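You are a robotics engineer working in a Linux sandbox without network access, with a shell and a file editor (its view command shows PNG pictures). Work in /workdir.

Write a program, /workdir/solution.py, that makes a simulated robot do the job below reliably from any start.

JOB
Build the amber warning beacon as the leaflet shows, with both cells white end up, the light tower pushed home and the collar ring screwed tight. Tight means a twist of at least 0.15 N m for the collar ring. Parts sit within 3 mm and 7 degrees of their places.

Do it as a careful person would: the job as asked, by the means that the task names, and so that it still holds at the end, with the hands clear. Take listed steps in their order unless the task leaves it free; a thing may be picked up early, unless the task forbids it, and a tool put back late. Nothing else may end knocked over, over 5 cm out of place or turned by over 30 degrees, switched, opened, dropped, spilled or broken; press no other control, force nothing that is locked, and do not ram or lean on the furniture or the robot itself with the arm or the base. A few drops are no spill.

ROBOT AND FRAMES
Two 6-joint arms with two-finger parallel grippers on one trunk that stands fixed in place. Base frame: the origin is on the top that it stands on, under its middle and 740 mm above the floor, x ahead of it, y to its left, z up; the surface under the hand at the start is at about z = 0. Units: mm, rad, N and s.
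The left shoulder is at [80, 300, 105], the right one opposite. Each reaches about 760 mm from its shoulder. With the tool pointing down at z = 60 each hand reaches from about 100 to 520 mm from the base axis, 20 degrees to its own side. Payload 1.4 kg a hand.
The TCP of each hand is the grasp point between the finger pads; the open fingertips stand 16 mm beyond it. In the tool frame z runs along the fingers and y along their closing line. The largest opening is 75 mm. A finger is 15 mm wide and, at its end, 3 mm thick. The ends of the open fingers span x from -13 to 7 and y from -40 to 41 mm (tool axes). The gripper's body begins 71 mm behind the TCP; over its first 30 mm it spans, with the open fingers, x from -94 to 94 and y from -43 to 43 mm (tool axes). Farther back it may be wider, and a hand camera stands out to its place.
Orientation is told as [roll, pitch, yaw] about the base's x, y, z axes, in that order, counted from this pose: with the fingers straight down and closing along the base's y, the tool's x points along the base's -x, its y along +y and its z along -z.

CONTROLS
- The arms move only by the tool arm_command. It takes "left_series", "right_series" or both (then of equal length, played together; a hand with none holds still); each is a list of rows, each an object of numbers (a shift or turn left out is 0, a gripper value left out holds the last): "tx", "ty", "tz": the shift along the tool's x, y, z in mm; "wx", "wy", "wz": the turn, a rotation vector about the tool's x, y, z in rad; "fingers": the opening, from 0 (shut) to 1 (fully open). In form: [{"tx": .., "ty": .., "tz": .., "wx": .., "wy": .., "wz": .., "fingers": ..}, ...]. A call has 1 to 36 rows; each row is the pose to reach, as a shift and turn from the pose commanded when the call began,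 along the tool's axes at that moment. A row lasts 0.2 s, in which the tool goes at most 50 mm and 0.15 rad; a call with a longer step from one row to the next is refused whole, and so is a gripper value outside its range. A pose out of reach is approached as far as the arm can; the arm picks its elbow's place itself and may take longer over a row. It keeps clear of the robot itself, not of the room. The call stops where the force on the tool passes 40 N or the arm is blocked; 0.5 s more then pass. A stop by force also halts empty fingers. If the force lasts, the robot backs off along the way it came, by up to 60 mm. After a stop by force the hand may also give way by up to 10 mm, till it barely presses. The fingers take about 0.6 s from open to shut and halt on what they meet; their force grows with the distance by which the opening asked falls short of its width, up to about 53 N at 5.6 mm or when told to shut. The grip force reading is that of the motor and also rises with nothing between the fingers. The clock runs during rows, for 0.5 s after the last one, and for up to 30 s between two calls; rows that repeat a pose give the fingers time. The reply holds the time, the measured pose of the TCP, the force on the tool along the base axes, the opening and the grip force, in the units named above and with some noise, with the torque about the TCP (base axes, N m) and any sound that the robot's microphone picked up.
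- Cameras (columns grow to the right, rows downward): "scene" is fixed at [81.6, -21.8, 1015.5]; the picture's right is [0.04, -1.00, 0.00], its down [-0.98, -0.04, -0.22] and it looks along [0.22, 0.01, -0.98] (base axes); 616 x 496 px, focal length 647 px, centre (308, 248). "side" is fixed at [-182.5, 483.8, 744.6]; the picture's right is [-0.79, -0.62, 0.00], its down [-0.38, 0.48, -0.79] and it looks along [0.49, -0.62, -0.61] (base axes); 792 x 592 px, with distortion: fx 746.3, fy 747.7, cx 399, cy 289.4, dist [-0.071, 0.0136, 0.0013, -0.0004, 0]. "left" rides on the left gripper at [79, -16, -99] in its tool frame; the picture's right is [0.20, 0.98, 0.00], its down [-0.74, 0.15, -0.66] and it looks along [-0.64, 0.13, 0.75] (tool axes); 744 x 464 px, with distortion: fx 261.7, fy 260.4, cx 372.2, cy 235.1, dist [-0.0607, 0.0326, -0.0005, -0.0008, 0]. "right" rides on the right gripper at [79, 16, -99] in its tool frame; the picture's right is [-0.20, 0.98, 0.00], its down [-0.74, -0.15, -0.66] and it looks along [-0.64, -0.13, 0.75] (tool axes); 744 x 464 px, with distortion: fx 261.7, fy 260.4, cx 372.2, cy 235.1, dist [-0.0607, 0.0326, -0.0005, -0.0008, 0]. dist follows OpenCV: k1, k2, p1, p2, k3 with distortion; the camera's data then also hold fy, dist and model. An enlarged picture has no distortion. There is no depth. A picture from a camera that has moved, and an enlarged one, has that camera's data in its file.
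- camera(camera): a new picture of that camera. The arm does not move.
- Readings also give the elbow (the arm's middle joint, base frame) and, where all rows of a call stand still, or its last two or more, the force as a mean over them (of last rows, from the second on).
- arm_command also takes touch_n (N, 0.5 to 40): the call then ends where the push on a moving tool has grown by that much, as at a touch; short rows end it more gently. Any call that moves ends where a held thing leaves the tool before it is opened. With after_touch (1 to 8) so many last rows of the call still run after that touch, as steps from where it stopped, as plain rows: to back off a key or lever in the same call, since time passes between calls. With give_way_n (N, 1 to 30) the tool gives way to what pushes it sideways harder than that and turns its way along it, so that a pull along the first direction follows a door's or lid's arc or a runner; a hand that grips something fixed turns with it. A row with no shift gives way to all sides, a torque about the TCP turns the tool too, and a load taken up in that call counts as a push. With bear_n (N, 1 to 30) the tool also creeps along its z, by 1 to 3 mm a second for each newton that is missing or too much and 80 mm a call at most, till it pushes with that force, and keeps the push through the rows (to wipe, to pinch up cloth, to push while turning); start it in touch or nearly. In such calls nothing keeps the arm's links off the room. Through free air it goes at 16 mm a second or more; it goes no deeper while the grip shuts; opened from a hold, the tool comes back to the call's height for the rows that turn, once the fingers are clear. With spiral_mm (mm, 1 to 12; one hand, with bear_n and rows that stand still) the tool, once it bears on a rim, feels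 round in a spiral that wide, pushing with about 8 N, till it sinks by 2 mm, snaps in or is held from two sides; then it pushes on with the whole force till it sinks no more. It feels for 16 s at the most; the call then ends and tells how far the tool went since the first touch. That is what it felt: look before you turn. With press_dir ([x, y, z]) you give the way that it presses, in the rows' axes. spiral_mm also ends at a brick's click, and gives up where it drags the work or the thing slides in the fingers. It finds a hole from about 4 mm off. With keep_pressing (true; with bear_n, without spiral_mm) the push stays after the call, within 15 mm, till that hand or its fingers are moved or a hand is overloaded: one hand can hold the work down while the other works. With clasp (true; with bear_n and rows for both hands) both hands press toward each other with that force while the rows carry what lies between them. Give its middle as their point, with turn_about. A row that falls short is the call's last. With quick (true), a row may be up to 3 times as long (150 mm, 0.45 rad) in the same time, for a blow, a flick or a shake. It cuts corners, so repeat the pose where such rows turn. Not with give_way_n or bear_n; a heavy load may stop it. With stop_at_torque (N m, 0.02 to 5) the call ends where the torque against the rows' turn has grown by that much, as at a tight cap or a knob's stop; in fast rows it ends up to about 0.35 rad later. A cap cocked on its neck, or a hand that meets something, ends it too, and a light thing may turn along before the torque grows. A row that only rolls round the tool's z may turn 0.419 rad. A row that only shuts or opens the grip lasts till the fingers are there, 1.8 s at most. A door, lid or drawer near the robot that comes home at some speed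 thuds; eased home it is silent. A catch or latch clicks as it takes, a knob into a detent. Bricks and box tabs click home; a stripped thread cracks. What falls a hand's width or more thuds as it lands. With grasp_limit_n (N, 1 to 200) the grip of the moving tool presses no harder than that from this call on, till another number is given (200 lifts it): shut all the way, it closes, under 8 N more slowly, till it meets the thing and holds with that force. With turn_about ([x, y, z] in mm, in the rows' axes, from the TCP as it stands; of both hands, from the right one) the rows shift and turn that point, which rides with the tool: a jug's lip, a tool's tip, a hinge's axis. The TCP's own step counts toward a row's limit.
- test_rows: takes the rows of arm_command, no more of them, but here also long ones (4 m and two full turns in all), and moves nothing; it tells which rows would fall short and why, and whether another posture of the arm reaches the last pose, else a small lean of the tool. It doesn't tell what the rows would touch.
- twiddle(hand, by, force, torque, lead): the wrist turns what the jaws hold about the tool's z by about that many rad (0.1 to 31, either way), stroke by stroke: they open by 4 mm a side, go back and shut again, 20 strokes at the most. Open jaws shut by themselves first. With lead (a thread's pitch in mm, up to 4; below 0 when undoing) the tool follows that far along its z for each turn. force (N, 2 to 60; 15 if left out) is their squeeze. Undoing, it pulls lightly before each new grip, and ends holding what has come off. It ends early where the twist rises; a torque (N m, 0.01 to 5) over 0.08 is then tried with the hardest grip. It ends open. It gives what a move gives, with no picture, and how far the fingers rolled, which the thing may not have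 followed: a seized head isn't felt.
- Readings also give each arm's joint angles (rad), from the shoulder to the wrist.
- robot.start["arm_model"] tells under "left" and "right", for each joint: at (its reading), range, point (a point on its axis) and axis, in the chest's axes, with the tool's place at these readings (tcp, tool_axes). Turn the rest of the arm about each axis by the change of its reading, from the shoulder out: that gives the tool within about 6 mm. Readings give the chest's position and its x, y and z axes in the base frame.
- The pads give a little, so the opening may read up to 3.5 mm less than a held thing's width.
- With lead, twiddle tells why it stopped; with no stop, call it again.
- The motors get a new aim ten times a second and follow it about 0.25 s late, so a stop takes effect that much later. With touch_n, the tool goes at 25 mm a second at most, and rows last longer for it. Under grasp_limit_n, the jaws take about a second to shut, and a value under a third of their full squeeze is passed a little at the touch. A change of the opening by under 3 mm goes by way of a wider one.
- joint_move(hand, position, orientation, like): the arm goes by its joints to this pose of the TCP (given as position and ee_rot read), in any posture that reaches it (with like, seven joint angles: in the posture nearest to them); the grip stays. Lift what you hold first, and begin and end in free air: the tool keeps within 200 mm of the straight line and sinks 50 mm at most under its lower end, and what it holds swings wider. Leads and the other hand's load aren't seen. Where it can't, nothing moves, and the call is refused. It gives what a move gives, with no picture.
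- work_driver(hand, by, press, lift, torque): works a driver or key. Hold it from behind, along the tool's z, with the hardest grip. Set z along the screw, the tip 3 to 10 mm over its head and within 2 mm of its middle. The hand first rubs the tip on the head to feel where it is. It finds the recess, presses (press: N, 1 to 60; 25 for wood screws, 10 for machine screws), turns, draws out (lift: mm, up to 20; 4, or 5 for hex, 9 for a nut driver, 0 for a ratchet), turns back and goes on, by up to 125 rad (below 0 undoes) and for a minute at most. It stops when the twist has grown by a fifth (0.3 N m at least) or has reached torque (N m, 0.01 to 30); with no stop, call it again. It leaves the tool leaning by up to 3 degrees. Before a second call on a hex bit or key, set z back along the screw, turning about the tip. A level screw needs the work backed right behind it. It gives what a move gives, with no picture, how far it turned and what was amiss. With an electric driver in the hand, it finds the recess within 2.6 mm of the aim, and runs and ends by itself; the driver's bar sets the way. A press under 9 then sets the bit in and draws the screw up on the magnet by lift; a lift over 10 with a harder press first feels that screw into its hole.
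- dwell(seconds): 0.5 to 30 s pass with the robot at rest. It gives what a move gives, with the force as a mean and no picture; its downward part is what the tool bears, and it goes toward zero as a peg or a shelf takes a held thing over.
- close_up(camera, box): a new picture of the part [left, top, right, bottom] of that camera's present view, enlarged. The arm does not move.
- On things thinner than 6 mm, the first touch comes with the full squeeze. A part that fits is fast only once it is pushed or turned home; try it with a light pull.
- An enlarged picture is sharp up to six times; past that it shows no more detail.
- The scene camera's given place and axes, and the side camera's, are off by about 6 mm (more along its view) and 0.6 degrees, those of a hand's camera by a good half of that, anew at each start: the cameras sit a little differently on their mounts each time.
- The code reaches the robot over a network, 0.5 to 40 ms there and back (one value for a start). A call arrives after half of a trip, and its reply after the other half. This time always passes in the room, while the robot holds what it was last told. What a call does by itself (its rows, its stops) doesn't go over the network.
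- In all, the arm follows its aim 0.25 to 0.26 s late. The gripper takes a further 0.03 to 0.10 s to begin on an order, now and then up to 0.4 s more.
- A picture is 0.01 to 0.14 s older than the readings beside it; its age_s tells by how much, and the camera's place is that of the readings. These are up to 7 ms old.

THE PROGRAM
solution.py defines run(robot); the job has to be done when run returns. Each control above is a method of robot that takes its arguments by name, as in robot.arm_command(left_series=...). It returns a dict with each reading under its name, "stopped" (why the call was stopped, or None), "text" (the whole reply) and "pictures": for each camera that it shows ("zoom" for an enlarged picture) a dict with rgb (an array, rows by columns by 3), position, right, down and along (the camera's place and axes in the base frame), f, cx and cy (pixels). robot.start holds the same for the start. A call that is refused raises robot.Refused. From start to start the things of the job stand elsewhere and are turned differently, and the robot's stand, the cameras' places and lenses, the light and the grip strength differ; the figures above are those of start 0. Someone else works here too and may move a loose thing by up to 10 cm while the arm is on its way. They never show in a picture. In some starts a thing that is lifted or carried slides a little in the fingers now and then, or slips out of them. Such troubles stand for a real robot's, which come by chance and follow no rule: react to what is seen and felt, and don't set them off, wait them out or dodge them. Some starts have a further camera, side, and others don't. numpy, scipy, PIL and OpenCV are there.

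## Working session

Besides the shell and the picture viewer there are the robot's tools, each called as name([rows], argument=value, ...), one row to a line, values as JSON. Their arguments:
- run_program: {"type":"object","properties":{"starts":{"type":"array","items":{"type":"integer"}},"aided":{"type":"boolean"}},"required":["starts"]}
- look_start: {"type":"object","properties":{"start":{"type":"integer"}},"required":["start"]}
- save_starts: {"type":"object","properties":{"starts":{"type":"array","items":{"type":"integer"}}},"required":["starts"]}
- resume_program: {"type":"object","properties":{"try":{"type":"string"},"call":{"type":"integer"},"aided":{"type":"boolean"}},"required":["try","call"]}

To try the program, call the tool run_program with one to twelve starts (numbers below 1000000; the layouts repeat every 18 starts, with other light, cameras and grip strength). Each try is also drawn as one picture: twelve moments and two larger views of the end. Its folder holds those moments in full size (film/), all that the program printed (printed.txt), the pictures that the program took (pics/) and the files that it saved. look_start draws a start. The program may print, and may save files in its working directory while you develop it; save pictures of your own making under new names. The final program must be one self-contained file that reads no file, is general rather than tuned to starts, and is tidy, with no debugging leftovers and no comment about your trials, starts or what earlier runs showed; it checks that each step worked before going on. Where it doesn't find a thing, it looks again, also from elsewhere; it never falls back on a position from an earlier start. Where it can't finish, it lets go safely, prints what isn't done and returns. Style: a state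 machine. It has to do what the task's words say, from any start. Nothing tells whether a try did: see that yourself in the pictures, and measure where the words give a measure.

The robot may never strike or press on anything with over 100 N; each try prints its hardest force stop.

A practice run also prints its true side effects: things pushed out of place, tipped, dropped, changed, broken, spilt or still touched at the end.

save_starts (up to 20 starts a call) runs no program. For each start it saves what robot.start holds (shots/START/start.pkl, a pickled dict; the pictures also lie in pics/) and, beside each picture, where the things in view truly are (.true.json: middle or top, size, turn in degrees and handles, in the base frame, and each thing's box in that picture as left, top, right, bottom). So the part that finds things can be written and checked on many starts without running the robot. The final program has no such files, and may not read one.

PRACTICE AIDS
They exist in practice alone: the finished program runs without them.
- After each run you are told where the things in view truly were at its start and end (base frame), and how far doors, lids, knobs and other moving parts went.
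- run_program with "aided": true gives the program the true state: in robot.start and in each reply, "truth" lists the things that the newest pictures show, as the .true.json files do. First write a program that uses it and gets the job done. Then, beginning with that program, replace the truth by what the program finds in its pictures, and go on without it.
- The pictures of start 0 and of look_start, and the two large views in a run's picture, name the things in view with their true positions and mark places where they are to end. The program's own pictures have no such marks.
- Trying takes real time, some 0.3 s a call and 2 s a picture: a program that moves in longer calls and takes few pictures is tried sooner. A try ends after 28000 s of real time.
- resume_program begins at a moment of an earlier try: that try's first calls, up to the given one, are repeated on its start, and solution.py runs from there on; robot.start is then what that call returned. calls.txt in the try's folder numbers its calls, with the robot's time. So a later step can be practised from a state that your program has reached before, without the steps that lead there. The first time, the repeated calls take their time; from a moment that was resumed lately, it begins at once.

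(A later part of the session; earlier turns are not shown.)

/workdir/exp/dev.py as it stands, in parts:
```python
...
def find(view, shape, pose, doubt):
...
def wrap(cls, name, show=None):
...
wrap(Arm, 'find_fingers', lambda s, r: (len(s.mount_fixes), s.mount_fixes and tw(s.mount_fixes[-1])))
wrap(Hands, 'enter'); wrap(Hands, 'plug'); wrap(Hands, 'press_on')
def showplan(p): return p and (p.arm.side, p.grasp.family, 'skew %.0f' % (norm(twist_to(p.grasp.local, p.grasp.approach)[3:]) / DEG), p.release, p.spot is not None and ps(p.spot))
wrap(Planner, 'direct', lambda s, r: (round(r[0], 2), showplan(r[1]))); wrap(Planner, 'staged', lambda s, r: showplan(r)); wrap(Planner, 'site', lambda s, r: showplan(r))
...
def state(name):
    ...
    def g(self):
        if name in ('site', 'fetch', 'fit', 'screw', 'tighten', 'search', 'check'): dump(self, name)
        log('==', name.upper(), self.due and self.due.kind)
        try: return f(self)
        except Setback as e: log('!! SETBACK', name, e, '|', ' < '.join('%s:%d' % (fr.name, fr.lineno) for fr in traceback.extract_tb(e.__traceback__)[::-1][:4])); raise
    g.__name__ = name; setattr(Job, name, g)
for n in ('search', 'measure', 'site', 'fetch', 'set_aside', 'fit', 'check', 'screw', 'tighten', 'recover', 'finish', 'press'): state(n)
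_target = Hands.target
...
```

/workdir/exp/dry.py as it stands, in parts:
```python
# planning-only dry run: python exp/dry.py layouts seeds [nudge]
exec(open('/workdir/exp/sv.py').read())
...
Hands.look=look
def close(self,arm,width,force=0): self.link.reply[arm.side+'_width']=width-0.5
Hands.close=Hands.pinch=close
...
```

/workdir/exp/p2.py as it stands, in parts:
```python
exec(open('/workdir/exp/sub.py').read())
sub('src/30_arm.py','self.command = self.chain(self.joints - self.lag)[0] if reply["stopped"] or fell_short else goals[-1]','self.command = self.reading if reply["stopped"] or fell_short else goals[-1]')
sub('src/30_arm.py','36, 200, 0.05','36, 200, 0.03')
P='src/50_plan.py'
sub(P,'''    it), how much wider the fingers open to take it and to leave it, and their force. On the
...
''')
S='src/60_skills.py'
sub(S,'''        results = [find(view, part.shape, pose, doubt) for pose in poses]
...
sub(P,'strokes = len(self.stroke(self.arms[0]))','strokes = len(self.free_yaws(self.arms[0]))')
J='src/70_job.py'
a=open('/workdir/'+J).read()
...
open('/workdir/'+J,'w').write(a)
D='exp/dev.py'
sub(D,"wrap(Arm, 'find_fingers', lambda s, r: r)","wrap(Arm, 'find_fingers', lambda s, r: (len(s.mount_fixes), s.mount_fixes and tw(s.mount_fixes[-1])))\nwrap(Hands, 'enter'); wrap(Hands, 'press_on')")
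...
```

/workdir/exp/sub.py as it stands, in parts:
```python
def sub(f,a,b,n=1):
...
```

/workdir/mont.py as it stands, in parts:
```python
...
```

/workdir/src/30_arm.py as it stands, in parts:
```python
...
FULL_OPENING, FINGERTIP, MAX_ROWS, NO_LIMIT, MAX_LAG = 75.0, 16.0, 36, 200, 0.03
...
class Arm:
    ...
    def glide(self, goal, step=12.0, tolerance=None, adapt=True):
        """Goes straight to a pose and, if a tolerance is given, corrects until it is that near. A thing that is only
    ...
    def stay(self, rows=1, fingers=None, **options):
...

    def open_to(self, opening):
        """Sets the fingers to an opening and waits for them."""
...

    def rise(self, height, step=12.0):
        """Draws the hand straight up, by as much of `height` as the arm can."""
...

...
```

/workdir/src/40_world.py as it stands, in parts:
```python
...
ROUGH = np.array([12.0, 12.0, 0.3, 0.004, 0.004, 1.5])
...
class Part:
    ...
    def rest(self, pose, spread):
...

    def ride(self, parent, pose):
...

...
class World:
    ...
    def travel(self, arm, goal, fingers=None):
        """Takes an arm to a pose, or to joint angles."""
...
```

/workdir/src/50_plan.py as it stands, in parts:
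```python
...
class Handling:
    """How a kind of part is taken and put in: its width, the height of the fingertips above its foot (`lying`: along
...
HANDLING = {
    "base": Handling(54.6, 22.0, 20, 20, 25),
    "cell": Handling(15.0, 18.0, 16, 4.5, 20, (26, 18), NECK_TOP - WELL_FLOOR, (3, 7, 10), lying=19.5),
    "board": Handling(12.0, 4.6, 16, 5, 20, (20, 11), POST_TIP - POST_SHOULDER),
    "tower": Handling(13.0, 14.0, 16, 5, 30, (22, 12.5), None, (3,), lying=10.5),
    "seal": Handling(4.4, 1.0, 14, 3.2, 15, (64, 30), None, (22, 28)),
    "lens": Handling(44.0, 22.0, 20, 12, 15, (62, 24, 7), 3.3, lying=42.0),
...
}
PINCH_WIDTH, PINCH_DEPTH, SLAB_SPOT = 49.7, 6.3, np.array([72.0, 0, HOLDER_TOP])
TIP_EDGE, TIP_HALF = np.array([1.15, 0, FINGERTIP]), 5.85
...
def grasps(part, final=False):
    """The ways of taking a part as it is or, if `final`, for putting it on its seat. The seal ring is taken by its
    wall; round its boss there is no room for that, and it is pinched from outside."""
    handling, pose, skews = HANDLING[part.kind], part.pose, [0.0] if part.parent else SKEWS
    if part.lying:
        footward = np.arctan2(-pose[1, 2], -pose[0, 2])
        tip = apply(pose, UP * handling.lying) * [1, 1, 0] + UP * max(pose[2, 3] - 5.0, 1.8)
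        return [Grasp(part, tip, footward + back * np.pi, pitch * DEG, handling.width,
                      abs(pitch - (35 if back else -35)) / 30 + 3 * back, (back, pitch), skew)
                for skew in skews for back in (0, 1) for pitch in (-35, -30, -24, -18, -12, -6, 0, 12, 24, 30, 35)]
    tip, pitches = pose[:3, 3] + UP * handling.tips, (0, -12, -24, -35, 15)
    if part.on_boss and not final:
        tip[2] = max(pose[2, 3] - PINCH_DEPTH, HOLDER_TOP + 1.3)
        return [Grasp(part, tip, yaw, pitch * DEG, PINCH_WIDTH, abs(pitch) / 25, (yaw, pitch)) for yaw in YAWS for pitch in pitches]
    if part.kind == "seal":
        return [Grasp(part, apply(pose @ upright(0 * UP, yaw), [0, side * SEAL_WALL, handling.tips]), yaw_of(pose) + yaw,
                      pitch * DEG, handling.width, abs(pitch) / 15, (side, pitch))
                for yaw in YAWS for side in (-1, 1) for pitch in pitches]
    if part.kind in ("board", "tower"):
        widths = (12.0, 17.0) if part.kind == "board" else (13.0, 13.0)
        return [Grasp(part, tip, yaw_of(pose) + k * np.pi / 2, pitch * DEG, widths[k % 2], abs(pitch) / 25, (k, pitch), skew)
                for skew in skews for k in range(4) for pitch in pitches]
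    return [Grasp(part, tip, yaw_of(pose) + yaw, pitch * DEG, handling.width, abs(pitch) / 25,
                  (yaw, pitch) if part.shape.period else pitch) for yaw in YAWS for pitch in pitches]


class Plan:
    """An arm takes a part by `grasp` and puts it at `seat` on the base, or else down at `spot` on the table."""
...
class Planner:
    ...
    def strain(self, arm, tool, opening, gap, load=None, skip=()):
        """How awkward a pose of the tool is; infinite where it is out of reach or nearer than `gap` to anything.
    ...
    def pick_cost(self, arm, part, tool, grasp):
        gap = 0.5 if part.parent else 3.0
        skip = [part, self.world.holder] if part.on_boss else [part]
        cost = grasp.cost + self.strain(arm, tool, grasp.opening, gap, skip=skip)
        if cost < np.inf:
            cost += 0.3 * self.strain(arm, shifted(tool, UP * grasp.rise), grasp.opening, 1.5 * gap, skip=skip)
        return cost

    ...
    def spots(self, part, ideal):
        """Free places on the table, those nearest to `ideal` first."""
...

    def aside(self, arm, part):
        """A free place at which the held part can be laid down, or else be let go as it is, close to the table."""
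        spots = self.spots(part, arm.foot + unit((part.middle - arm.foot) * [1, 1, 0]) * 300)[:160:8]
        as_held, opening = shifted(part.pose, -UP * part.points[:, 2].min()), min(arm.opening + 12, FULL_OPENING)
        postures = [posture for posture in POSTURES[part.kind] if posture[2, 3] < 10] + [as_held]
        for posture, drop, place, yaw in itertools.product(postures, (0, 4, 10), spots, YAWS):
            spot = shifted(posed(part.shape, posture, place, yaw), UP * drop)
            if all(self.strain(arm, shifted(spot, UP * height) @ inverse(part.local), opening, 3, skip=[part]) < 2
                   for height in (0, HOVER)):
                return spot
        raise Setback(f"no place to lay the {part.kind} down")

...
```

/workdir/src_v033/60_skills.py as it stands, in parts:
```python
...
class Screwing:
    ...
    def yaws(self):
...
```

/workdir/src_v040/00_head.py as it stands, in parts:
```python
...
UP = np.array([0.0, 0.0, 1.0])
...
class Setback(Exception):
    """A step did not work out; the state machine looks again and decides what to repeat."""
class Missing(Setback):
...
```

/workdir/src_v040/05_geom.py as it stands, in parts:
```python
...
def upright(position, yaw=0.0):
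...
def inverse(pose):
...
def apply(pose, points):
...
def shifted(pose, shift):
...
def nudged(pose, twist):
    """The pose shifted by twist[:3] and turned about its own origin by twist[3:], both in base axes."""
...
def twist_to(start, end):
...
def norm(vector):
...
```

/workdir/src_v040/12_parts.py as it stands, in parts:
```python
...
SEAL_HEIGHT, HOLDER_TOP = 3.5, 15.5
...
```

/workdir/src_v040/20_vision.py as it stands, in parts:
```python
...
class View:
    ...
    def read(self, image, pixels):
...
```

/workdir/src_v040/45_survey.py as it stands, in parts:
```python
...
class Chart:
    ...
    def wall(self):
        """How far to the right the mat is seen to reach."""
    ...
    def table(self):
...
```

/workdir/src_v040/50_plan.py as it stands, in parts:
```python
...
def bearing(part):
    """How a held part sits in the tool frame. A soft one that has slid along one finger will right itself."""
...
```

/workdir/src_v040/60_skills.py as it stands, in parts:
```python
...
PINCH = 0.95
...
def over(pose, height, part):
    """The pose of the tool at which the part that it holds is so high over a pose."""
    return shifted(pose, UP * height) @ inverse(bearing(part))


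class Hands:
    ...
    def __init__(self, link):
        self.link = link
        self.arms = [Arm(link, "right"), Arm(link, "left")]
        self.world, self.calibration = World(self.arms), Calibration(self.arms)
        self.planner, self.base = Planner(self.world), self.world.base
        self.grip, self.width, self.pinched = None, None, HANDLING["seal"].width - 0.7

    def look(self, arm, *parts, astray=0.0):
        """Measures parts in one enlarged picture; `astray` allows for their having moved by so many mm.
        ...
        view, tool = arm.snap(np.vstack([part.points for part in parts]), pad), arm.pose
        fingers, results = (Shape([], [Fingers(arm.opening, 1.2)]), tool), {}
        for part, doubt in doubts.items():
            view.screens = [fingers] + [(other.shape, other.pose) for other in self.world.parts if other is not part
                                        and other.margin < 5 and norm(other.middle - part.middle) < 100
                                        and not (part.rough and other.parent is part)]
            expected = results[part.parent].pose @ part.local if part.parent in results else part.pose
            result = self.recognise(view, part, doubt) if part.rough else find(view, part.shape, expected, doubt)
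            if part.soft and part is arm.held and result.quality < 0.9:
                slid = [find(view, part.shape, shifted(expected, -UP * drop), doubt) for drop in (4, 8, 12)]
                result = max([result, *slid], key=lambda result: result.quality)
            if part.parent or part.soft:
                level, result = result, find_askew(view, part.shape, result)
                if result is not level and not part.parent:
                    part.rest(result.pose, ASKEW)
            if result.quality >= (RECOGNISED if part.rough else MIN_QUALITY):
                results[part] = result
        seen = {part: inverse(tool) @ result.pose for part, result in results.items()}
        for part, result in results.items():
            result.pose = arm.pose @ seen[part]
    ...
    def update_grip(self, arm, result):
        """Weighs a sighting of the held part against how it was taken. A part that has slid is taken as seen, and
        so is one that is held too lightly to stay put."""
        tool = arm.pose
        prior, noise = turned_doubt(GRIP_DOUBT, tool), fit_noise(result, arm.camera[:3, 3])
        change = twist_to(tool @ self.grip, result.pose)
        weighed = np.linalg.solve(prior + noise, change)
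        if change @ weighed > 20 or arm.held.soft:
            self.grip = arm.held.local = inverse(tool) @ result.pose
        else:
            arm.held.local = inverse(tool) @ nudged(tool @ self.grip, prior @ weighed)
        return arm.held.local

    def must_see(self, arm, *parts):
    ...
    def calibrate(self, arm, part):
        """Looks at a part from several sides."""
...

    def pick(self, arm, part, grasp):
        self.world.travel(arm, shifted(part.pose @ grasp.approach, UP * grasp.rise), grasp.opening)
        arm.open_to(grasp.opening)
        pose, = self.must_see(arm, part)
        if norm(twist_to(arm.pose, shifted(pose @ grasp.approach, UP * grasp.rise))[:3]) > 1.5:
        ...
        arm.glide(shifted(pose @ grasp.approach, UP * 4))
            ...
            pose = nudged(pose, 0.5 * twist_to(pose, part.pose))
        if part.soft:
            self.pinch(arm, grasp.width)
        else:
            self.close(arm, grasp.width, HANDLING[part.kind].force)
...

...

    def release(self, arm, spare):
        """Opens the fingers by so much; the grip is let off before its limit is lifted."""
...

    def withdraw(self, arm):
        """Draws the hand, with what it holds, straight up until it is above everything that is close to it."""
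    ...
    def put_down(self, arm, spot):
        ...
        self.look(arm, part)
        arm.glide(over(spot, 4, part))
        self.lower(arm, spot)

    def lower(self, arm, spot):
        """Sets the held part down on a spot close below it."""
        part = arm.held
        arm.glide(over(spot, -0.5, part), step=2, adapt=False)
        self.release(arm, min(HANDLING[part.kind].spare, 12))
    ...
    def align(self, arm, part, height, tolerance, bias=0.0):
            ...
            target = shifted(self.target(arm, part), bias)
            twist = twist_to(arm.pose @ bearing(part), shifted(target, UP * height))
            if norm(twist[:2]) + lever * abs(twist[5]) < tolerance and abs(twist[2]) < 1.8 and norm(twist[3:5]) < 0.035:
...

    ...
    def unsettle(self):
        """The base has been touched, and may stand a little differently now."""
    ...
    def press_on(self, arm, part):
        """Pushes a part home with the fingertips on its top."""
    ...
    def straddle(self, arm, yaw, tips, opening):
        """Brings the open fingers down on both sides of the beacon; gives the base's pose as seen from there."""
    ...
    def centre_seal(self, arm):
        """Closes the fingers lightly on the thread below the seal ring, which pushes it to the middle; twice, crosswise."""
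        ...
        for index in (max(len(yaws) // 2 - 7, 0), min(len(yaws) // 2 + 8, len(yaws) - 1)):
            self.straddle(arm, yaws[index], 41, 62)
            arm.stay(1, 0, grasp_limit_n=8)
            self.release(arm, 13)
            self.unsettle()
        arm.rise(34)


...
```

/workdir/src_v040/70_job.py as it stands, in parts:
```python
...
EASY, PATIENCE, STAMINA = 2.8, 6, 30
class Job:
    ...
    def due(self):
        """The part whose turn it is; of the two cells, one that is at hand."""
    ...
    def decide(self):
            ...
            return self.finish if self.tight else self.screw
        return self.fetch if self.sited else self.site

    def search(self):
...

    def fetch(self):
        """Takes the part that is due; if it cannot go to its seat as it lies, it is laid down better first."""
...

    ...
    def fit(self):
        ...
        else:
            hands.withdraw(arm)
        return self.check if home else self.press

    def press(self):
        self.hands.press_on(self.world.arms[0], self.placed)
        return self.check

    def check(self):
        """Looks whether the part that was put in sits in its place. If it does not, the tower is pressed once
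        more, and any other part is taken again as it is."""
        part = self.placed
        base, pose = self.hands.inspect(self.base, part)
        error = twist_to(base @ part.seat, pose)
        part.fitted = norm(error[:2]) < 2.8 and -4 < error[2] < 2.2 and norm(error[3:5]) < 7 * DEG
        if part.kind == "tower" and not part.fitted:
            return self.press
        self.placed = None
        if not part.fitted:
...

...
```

```bash
cd /workdir && python - <<'EOF'
exec(open('exp/sub.py').read())
f='src/50_plan.py'
sub(f,'Handling(4.4, 1.0, 14,','Handling(4.4, 1.3, 14,')
sub(f,'''        gap = 0.5 if part.parent else 3.0
        skip = [part, self.world.holder] if part.on_boss else [part]
''','''        """The fingertips may come close to what the part rests on, be that the base or the holder."""
        gap, skip = 0.5 if part.parent else 3.0, [part]
        if part.kind == "seal" and (part.on_boss or self.strain(arm, tool, grasp.opening, 0.5, skip=skip) < np.inf):
            skip.append(self.world.holder)
''')
sub(f,'''    def aside(self, arm, part):''','''    def unseating(self, part):
        """A plan that takes the seal ring from its boss straight across to the holder's slab, or else to the table."""
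        holder, picks = self.world.holder, self.picks(part, self.arms)[:30]
        slab = [apply(holder.pose, SLAB_SPOT)] if holder.margin == 0 else []
        for limit, place in itertools.product((2.5, 6.0), slab + list(self.spots(part, part.middle)[:40:4])):
            shift = place + UP * (PINCH_DEPTH + 2.7) - part.pose[:3, 3]
            way = [share * shift * [1, 1, 0] + UP * PINCH_LIFT for share in (0.25, 0.5, 0.75, 1)] + [shift]
            for cost, arm, grasp in picks:
                tools = (shifted(part.pose @ grasp.local, step) for step in way)
                if all(cost + self.strain(arm, tool, grasp.opening, 3, skip=[part, holder]) < picks[0][0] + limit for tool in tools):
                    return Plan(arm, grasp, spot=shifted(part.pose, shift))
        return None

    def aside(self, arm, part):''')
sub(f,'PINCH_WIDTH, PINCH_DEPTH, SLAB_SPOT = 49.7, 6.3, np.array([72.0, 0, HOLDER_TOP])','PINCH_WIDTH, PINCH_DEPTH, PINCH_LIFT, SLAB_SPOT = 49.7, 6.3, 20.0, np.array([72.0, 0, HOLDER_TOP])')
f='src/60_skills.py'
sub(f,'inverse(bearing(part))','inverse(part.local)')
sub(f,'self.pinched = None, None, HANDLING["seal"].width - 0.7','self.pinched = None, None, PINCH_WIDTH - 0.7')
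sub(f,'''            if part.soft and part is arm.held and result.quality < 0.9:
                slid = [find(view, part.shape, shifted(expected, -UP * drop), doubt) for drop in (4, 8, 12)]
                result = max([result, *slid], key=lambda result: result.quality)
            if part.parent or part.soft:''','''            if part.parent or part.kind == "seal":''')
sub(f,'''        """Weighs a sighting of the held part against how it was taken. A part that has slid is taken as seen, and
        so is one that is held too lightly to stay put."""''','''        """Weighs a sighting of the held part against how it was taken. A part that has slid is taken as seen."""''')
sub(f,'if change @ weighed > 20 or arm.held.soft:','if change @ weighed > 20:')
s=open(f).read(); a=s.index('    def pick(self'); b=s.index('    def release(self')
s=s[:a]+'''    def surround(self, arm, part, grasp):
        """Brings the open fingers down round a part, look by look; gives its pose."""
        self.world.travel(arm, shifted(part.pose @ grasp.approach, UP * grasp.rise), grasp.opening)
        arm.open_to(grasp.opening)
        pose, = self.must_see(arm, part)
        if norm(twist_to(arm.pose, shifted(pose @ grasp.approach, UP * grasp.rise))[:3]) > 1.5:
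            arm.glide(shifted(pose @ grasp.approach, UP * grasp.rise), tolerance=2.0)
        arm.glide(shifted(pose @ grasp.approach, UP * 4))
        pose, = self.must_see(arm, part)
        arm.glide(pose @ grasp.approach, step=3, tolerance=0.8)
        pose, = self.must_see(arm, part)
        if norm(twist_to(arm.pose, pose @ grasp.approach)[:3]) > 3:
            raise Setback(f"the fingers are not round the {part.kind}")
        return pose if part.mark is None else nudged(pose, 0.5 * twist_to(pose, part.pose))

    def pick(self, arm, part, grasp):
        pose = self.surround(arm, part, grasp)
        self.close(arm, grasp.width, HANDLING[part.kind].force)
        if not max(grasp.width - 5, 0.2 * grasp.width) < arm.opening < grasp.width + 2.5:
            arm.open_to(grasp.opening)
            raise Missing(part)
        part.ride(arm, pose @ grasp.approach @ inverse(grasp.local))
        part.local[:3, 3] -= [0, apply(part.local, grasp.local[:3, 3])[1], 0]
        arm.held, self.grip, self.width = part, part.local, arm.opening
        arm.rise(grasp.rise, step=8)
        self.must_see(arm, part)

    def unseat(self, arm, part, grasp, spot):
        """Lifts the seal ring off its boss and lets it down over a spot close by. A pinch does not hold it for long,
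        so this is done without a pause."""
        pose = self.surround(arm, part, grasp)
        self.pinch(arm)
        start, shift = arm.pose, (spot - part.pose)[:3, 3]
        for step, pace in ((UP * PINCH_LIFT, 45), (shift * [1, 1, 0] + UP * PINCH_LIFT, 25), (shift, 12)):
            arm.glide(shifted(start, step), pace)
        self.release(arm, 12)
        part.rest(upright(spot[:3, 3] - UP * (PINCH_DEPTH + 2.7)), ROUGH)
        self.withdraw(arm)
        if all(self.look(arm, part)[0] is None for _ in range(2)):
            part.rest(pose, ROUGH)
            raise Setback(f"the {part.kind} has not come off its boss")

    def close(self, arm, width, force):
        """Closes the fingers on something this wide."""
        arm.stay(2, width + 4.5)
        arm.stay(1, 0, grasp_limit_n=force)

    def pinch(self, arm):
        """Closes the fingers anew until they barely press; the seal ring squashes and slides out of a firmer grip."""
        for attempt in range(24):
            arm.stay(2, PINCH_WIDTH + 4.5)
            forces = []
            for fingers in (self.pinched, None, None):
                arm.stay(1, fingers)
                forces.append(arm.grip_force)
            force = np.mean(forces[1:])
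            if PINCH - 0.55 < force < PINCH + 0.55 + 0.03 * attempt and forces[0] < force + 1:
                return
            self.pinched = np.clip(self.pinched + np.clip((force - PINCH) / 11, -0.1, 0.3), PINCH_WIDTH - 2.2, PINCH_WIDTH + 0.8)

    def holds(self, arm):
        """Whether the part that was taken is still between the fingers."""
        return arm.opening > max(self.width - 4, self.width / 2)

'''+s[b:]
open(f,'w').write(s)
sub(f,'''        arm.glide(over(spot, 4, part))
        self.lower(arm, spot)

    def lower(self, arm, spot):
        """Sets the held part down on a spot close below it."""
        part = arm.held
''','''        arm.glide(over(spot, 4, part))
''')
sub(f,'twist_to(arm.pose @ bearing(part), shifted','twist_to(part.pose, shifted')
sub(f,'''        if part.soft:
            release = max(FINGERTIP - part.local[2, 3], 0) + 0.7
''','')
sub(f,'self.straddle(arm, yaws[index], 41, 62)','self.straddle(arm, yaws[index], 41, 70)')
sub(f,'''            self.release(arm, 13)
            self.unsettle()
        arm.rise(34)''','''            self.release(arm, 20)
            self.unsettle()
        arm.rise(34)''')
f='src/70_job.py'
sub(f,'inverse(bearing(part))','inverse(part.local)')
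sub(f,'''        return self.fetch if self.sited else self.site
''','''        if not self.sited:
            return self.site
        return self.unseat if due.on_boss else self.fetch
''')
sub(f,'''    def fetch(self):''','''    def unseat(self):
        """Moves the seal ring off its boss, to where it can be taken by its wall."""
        part = self.due
        plan = self.planner.unseating(part)
        if plan is None:
            self.sited = False
            raise Setback(f"no way to take the {part.kind} off its boss")
        if plan.arm.calibrated:
            self.hands.unseat(plan.arm, part, plan.grasp, plan.spot)
        else:
            self.hands.calibrate(plan.arm, part)
        return self.decide

    def fetch(self):''')
sub(f,'''        if part.kind == "seal":
            hands.centre_seal(self.world.arms[0])
        else:
            hands.withdraw(arm)
        return self.check if home else self.press

    def press(self):
        self.hands.press_on(self.world.arms[0], self.placed)
        return self.check
''','''        hands.withdraw(arm)
        return self.check if home and part.kind != "seal" else self.settle

    def settle(self):
        """Presses the tower home, or centres the seal ring so that it drops onto its shoulder."""
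        self.tries += 1
        if self.placed.kind == "tower":
            self.hands.press_on(self.world.arms[0], self.placed)
        else:
            self.hands.centre_seal(self.world.arms[0])
        return self.check
''')
sub(f,'''If it does not, the tower is pressed once
        more, and any other part is taken again as it is."""''','''If it does not, the tower and the seal ring are
        settled again; any other part is taken again as it is."""''')
sub(f,'''        if part.kind == "tower" and not part.fitted:
            return self.press
''','''        if part.kind in ("tower", "seal") and not part.fitted and self.tries < PATIENCE:
            return self.settle
''')
sub('exp/dev.py',"'finish', 'press'): state(n)","'finish', 'settle', 'unseat'): state(n)")
sub('exp/dev.py',"'tighten', 'search', 'check'): dump","'tighten', 'search', 'check', 'unseat', 'settle'): dump")
sub('exp/dev.py',"wrap(Hands, 'enter');","wrap(Hands, 'unseat'); wrap(Planner, 'unseating', lambda s, r: showplan(r)); wrap(Hands, 'enter');")
sub('exp/dev.py',"def showplan(p): return p and (p.arm.side, p.grasp.family,","def showplan(p): return p and (p.arm.side, np.round(p.grasp.family, 2).tolist(),")
sub('exp/dry.py',"def close(self,arm,width,force=0):","def close(self,arm,width=49.7,force=0):")
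EOF
grep -n "soft\|bearing" src/*.py; ./build.sh exp/dev.py; grep -h "look holder" runs/036*/log.txt | cut -c1-60; cat src/45_survey.py | sed -n 95,239p
```

```text
src/30_arm.py:234:        """The aim at which the soft joints, held at `q`, push down on `point` and twist about the vertical."""
src/60_skills.py:374:    told by how far the soft wrist trails its aim, less what it trails while the collar runs free."""
2493 solution.py
[79 148s] look holder q 0.67 n 97 moved [-4.6   8.61  0.97] 
[34 65s] look holder q 0.71 n 99 moved [-2.71 -0.48  3.83] [
[51 95s] look holder q 0.39 n 49 moved [ 5.27 -4.75  0.49] [
[53 100s] look holder q 0.29 n 39 moved [-2.94 -6.    0.8 ] 
[55 107s] look holder q 0.54 n 57 moved [-4.73 -4.65  0.99] 
[49 76s] look holder q 0.60 n 80 moved [-4.53  0.93  1.47] [
[80 149s] look holder q 0.67 n 94 moved [-0.98  4.7   2.  ] 
[54 94s] look holder q 0.57 n 77 moved [ 0.57 -2.51  2.15] [
    return nudged(resting, twist_to(resting, seen) * [1, 1, 0, 0, 0, 1])


class Chart:
    """What the fixed cameras have shown of each cell of the table: bare mat, something pale, or anything else."""

    def __init__(self, arms):
        self.arms = arms
        self.bare, self.pale, self.seen, self.explained = np.zeros((4, *GRID.shape[:2]), bool)

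    def enter(self, view):
        """Enters a camera's whole view; gives the cells that the robot does not hide in it, and the bare ones."""
        feet = [[*arm.foot[:2], z, 50] for arm in self.arms for z in (30, 70, 110)]
        robot = np.vstack([POLE, feet, *(arm.outline(arm.joints) + [0, 0, 0, 16] for arm in self.arms)])
        clear = on_grid(view, ~shadow_of(view, robot))
        for arm in self.arms:
            clear &= FOOT_PLATE.distance(GRID - arm.foot * [1, 1, 0]) > 16
        bare, pale = (on_grid(view, mask) & clear for mask in surfaces(view))
        self.bare, self.pale, self.seen = self.bare | bare, self.pale | pale, self.seen | clear
        return clear, bare

    def beyond(self):
        """Marks the cells behind the line along which the mat ends in pale paper or wall."""
        x, y = GRID[:, 0, 0], GRID[0, :, 1]
        bare = ndimage.binary_opening(self.bare, block(8, 8))

        def share(mask, start, length):
            return np.mean([np.roll(mask, -k, 0) for k in range(int(start / CELL), int((start + length) / CELL))], 0)

        ends = (share(bare, -12, 12) > 0.6) & (share(bare, 0, 90) == 0) & (share(self.pale, 0, 20) > 0.3)
        ends &= ((x > 300) & (x < x[-1] - 90))[:, None]
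        known = ends.any(0) | bare[x > x[-1] - 110].any(0)
        known &= ndimage.uniform_filter1d(known.astype(float), 15) > 0.4
        if not known.any():
            return GRID[..., 0] > np.max(x[bare.any(1)], initial=400)
        limits = np.where(ends.any(0), x[ends.argmax(0)], x[-1] - 90)[known]
        limits = ndimage.median_filter(limits, 41, mode="nearest")
        sides = np.clip(np.searchsorted(y[known], y) + [[-1], [0]], 0, len(limits) - 1)
        return GRID[..., 0] >= ndimage.minimum_filter1d(limits[sides].min(0), 7)

    def wall(self):
        """How far to the right the mat is seen to reach."""
        bare = ndimage.binary_opening(self.bare & (GRID[..., 0] < 480), block(20, 20))
        return np.percentile(GRID[0, bare.argmax(1)[bare.any(1)], 1], 25) if bare.any() else -440.0

    def clutter(self):
        """Marks the cells that are covered by something other than the things of the job."""
        return ndimage.binary_opening(self.seen & ~self.bare & ~self.explained & self.table(), block(12, 12))

    def table(self):
        return ~self.beyond() & (GRID[..., 1] > self.wall() + 20) & (GRID[..., 0] > 0)


class Survey:
    """Finds things anywhere on the table, and charts what else is there."""

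    def __init__(self, link, world):
        self.link, self.world, self.chart = link, world, Chart(world.arms)
        self.cameras = [camera for camera in ("scene", "side") if camera in link.reply["pictures"]]
        self.refuted, self.finds, self.views = [], [], []

    def locate(self):
        """Looks for the lost things with the arm in one posture after another, until all are found. The first
        round uses the camera overhead, the second one the others."""
        arm, self.finds, self.views = self.world.arms[0], [], []
        open_cells = WORK_AREA.copy()
        for number, lookout in enumerate([None, *LOOKOUTS, *LOOKOUTS]):
            if lookout and not self.go(arm, arm.lookout(*lookout)):
                continue
            late = number > len(LOOKOUTS)
            for camera in self.cameras:
                wide = View(self.link.camera(camera))
                clear, bare = self.chart.enter(wide)
                self.views.append(wide)
                if camera == "scene":
                    open_cells &= ~bare
                if (camera == "scene") != late:
                    self.scan(camera, wide, clear & ~bare, thorough=late)
            if late:
                self.scan(arm.side, View(self.link.camera(arm.side), arm.camera), open_cells, thorough=True)
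            self.fence()
            if number and not self.lost():
                return
        self.assign(LIKELY)
        self.fence()

    def lost(self):
        return [part for part in self.world.parts if part.lost and part is not self.world.holder]

    def known(self):
        return [part for part in self.world.parts if not part.lost and not carried_by(part, self.lost())]

    def go(self, arm, q):
        load = arm.held and (arm.held.shape, arm.held.local)
        if self.world.room(arm, q, arm.opening, load) < 10:
            return False
        self.world.travel(arm, q)
        return True

    def scan(self, camera, wide, marked, thorough):
        """Searches the marked cells in enlarged pictures of one camera."""
        marked = marked & self.chart.table()

        def unexplained():
            known = [part for part in self.known() if not thorough and part is not self.world.holder]
            return patches(marked & ~np.any([covered_by(wide, part, 6) for part in known] or [False], 0))

        if not self.lost():
            return
        zooms = [(View(self.link.close_up(camera, box), wide.pose), places) for box, places in tiles(wide, unexplained())]
        for kind in SEARCH_ORDER:
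            for posture in POSTURES[kind][:None if thorough else 2]:
                if any(part.kind == kind for part in self.lost()):
                    left, shape = unexplained().tolist(), self.world.figure(self.world.part(kind))
                    for view, places in zooms:
                        places = [place for place in places if place.tolist() in left]
                        self.finds += [(merit, kind, pose, view)
                                       for merit, pose in detect(view, shape, posture, places, 0.72 * PATCH)]
                    self.assign(SURE)

    def assign(self, least):
        """Takes the best finds for the lost things, unless something else is known to be there."""
        for merit, kind, pose, view in sorted(self.finds, key=first, reverse=True):
            part, place = next((part for part in self.lost() if part.kind == kind), None), middle_of(SHAPES[kind], pose)
            taken = [(other.middle, max(SEARCH_ORDER[kind], SEARCH_ORDER[other.kind]) + 14 * (other.kind == kind))
                     for other in self.world.parts if other.mark and not other.lost and other is not self.world.holder]
            taken += [(spot, 20) for refuted_kind, spot in self.refuted if refuted_kind == kind]
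            if part and merit >= least and all(norm(place - spot) > gap for spot, gap in taken):
                part.rest(pose, ROUGH)
                if kind == "seal" and self.world.holder.lost:
                    self.find_holder(view, place)

    def find_holder(self, view, place):
        holder = self.world.holder
        merit, pose = max(detect(view, holder.shape, frame(), [place], 6, 4 * DEG), key=first, default=(0, None))
        if merit > LIKELY:
            holder.rest(pose, ROUGH * [1, 1, 1, 1, 1, 0.04])

    def fence(self):
        """Tells the world what to keep away from: the leaflets, the wall, and other things on the table."""
        for view, part in itertools.product(self.views, self.known()):
            self.chart.explained |= covered_by(view, part, 14)
        self.world.obstacles = [Obstacle([Relief(self.chart.beyond(), 270, 22 * DEG)], margin=8),
                                Obstacle([Box((-900, -2000, 0), (1500, self.chart.wall(), 1500))], margin=15),
                                Obstacle([Relief(self.chart.clutter(), 75 if self.lost() else 50)], margin=4)]
```

```bash
cd /workdir && python mont.py pics/m1.png 2 700 runs/036_start148/my/051_holder.jpg runs/036_start148/my/055_holder.jpg runs/036_start151/my/054_holder.jpg runs/036_start149/my/049_holder.jpg
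```

```text
(no output)
```

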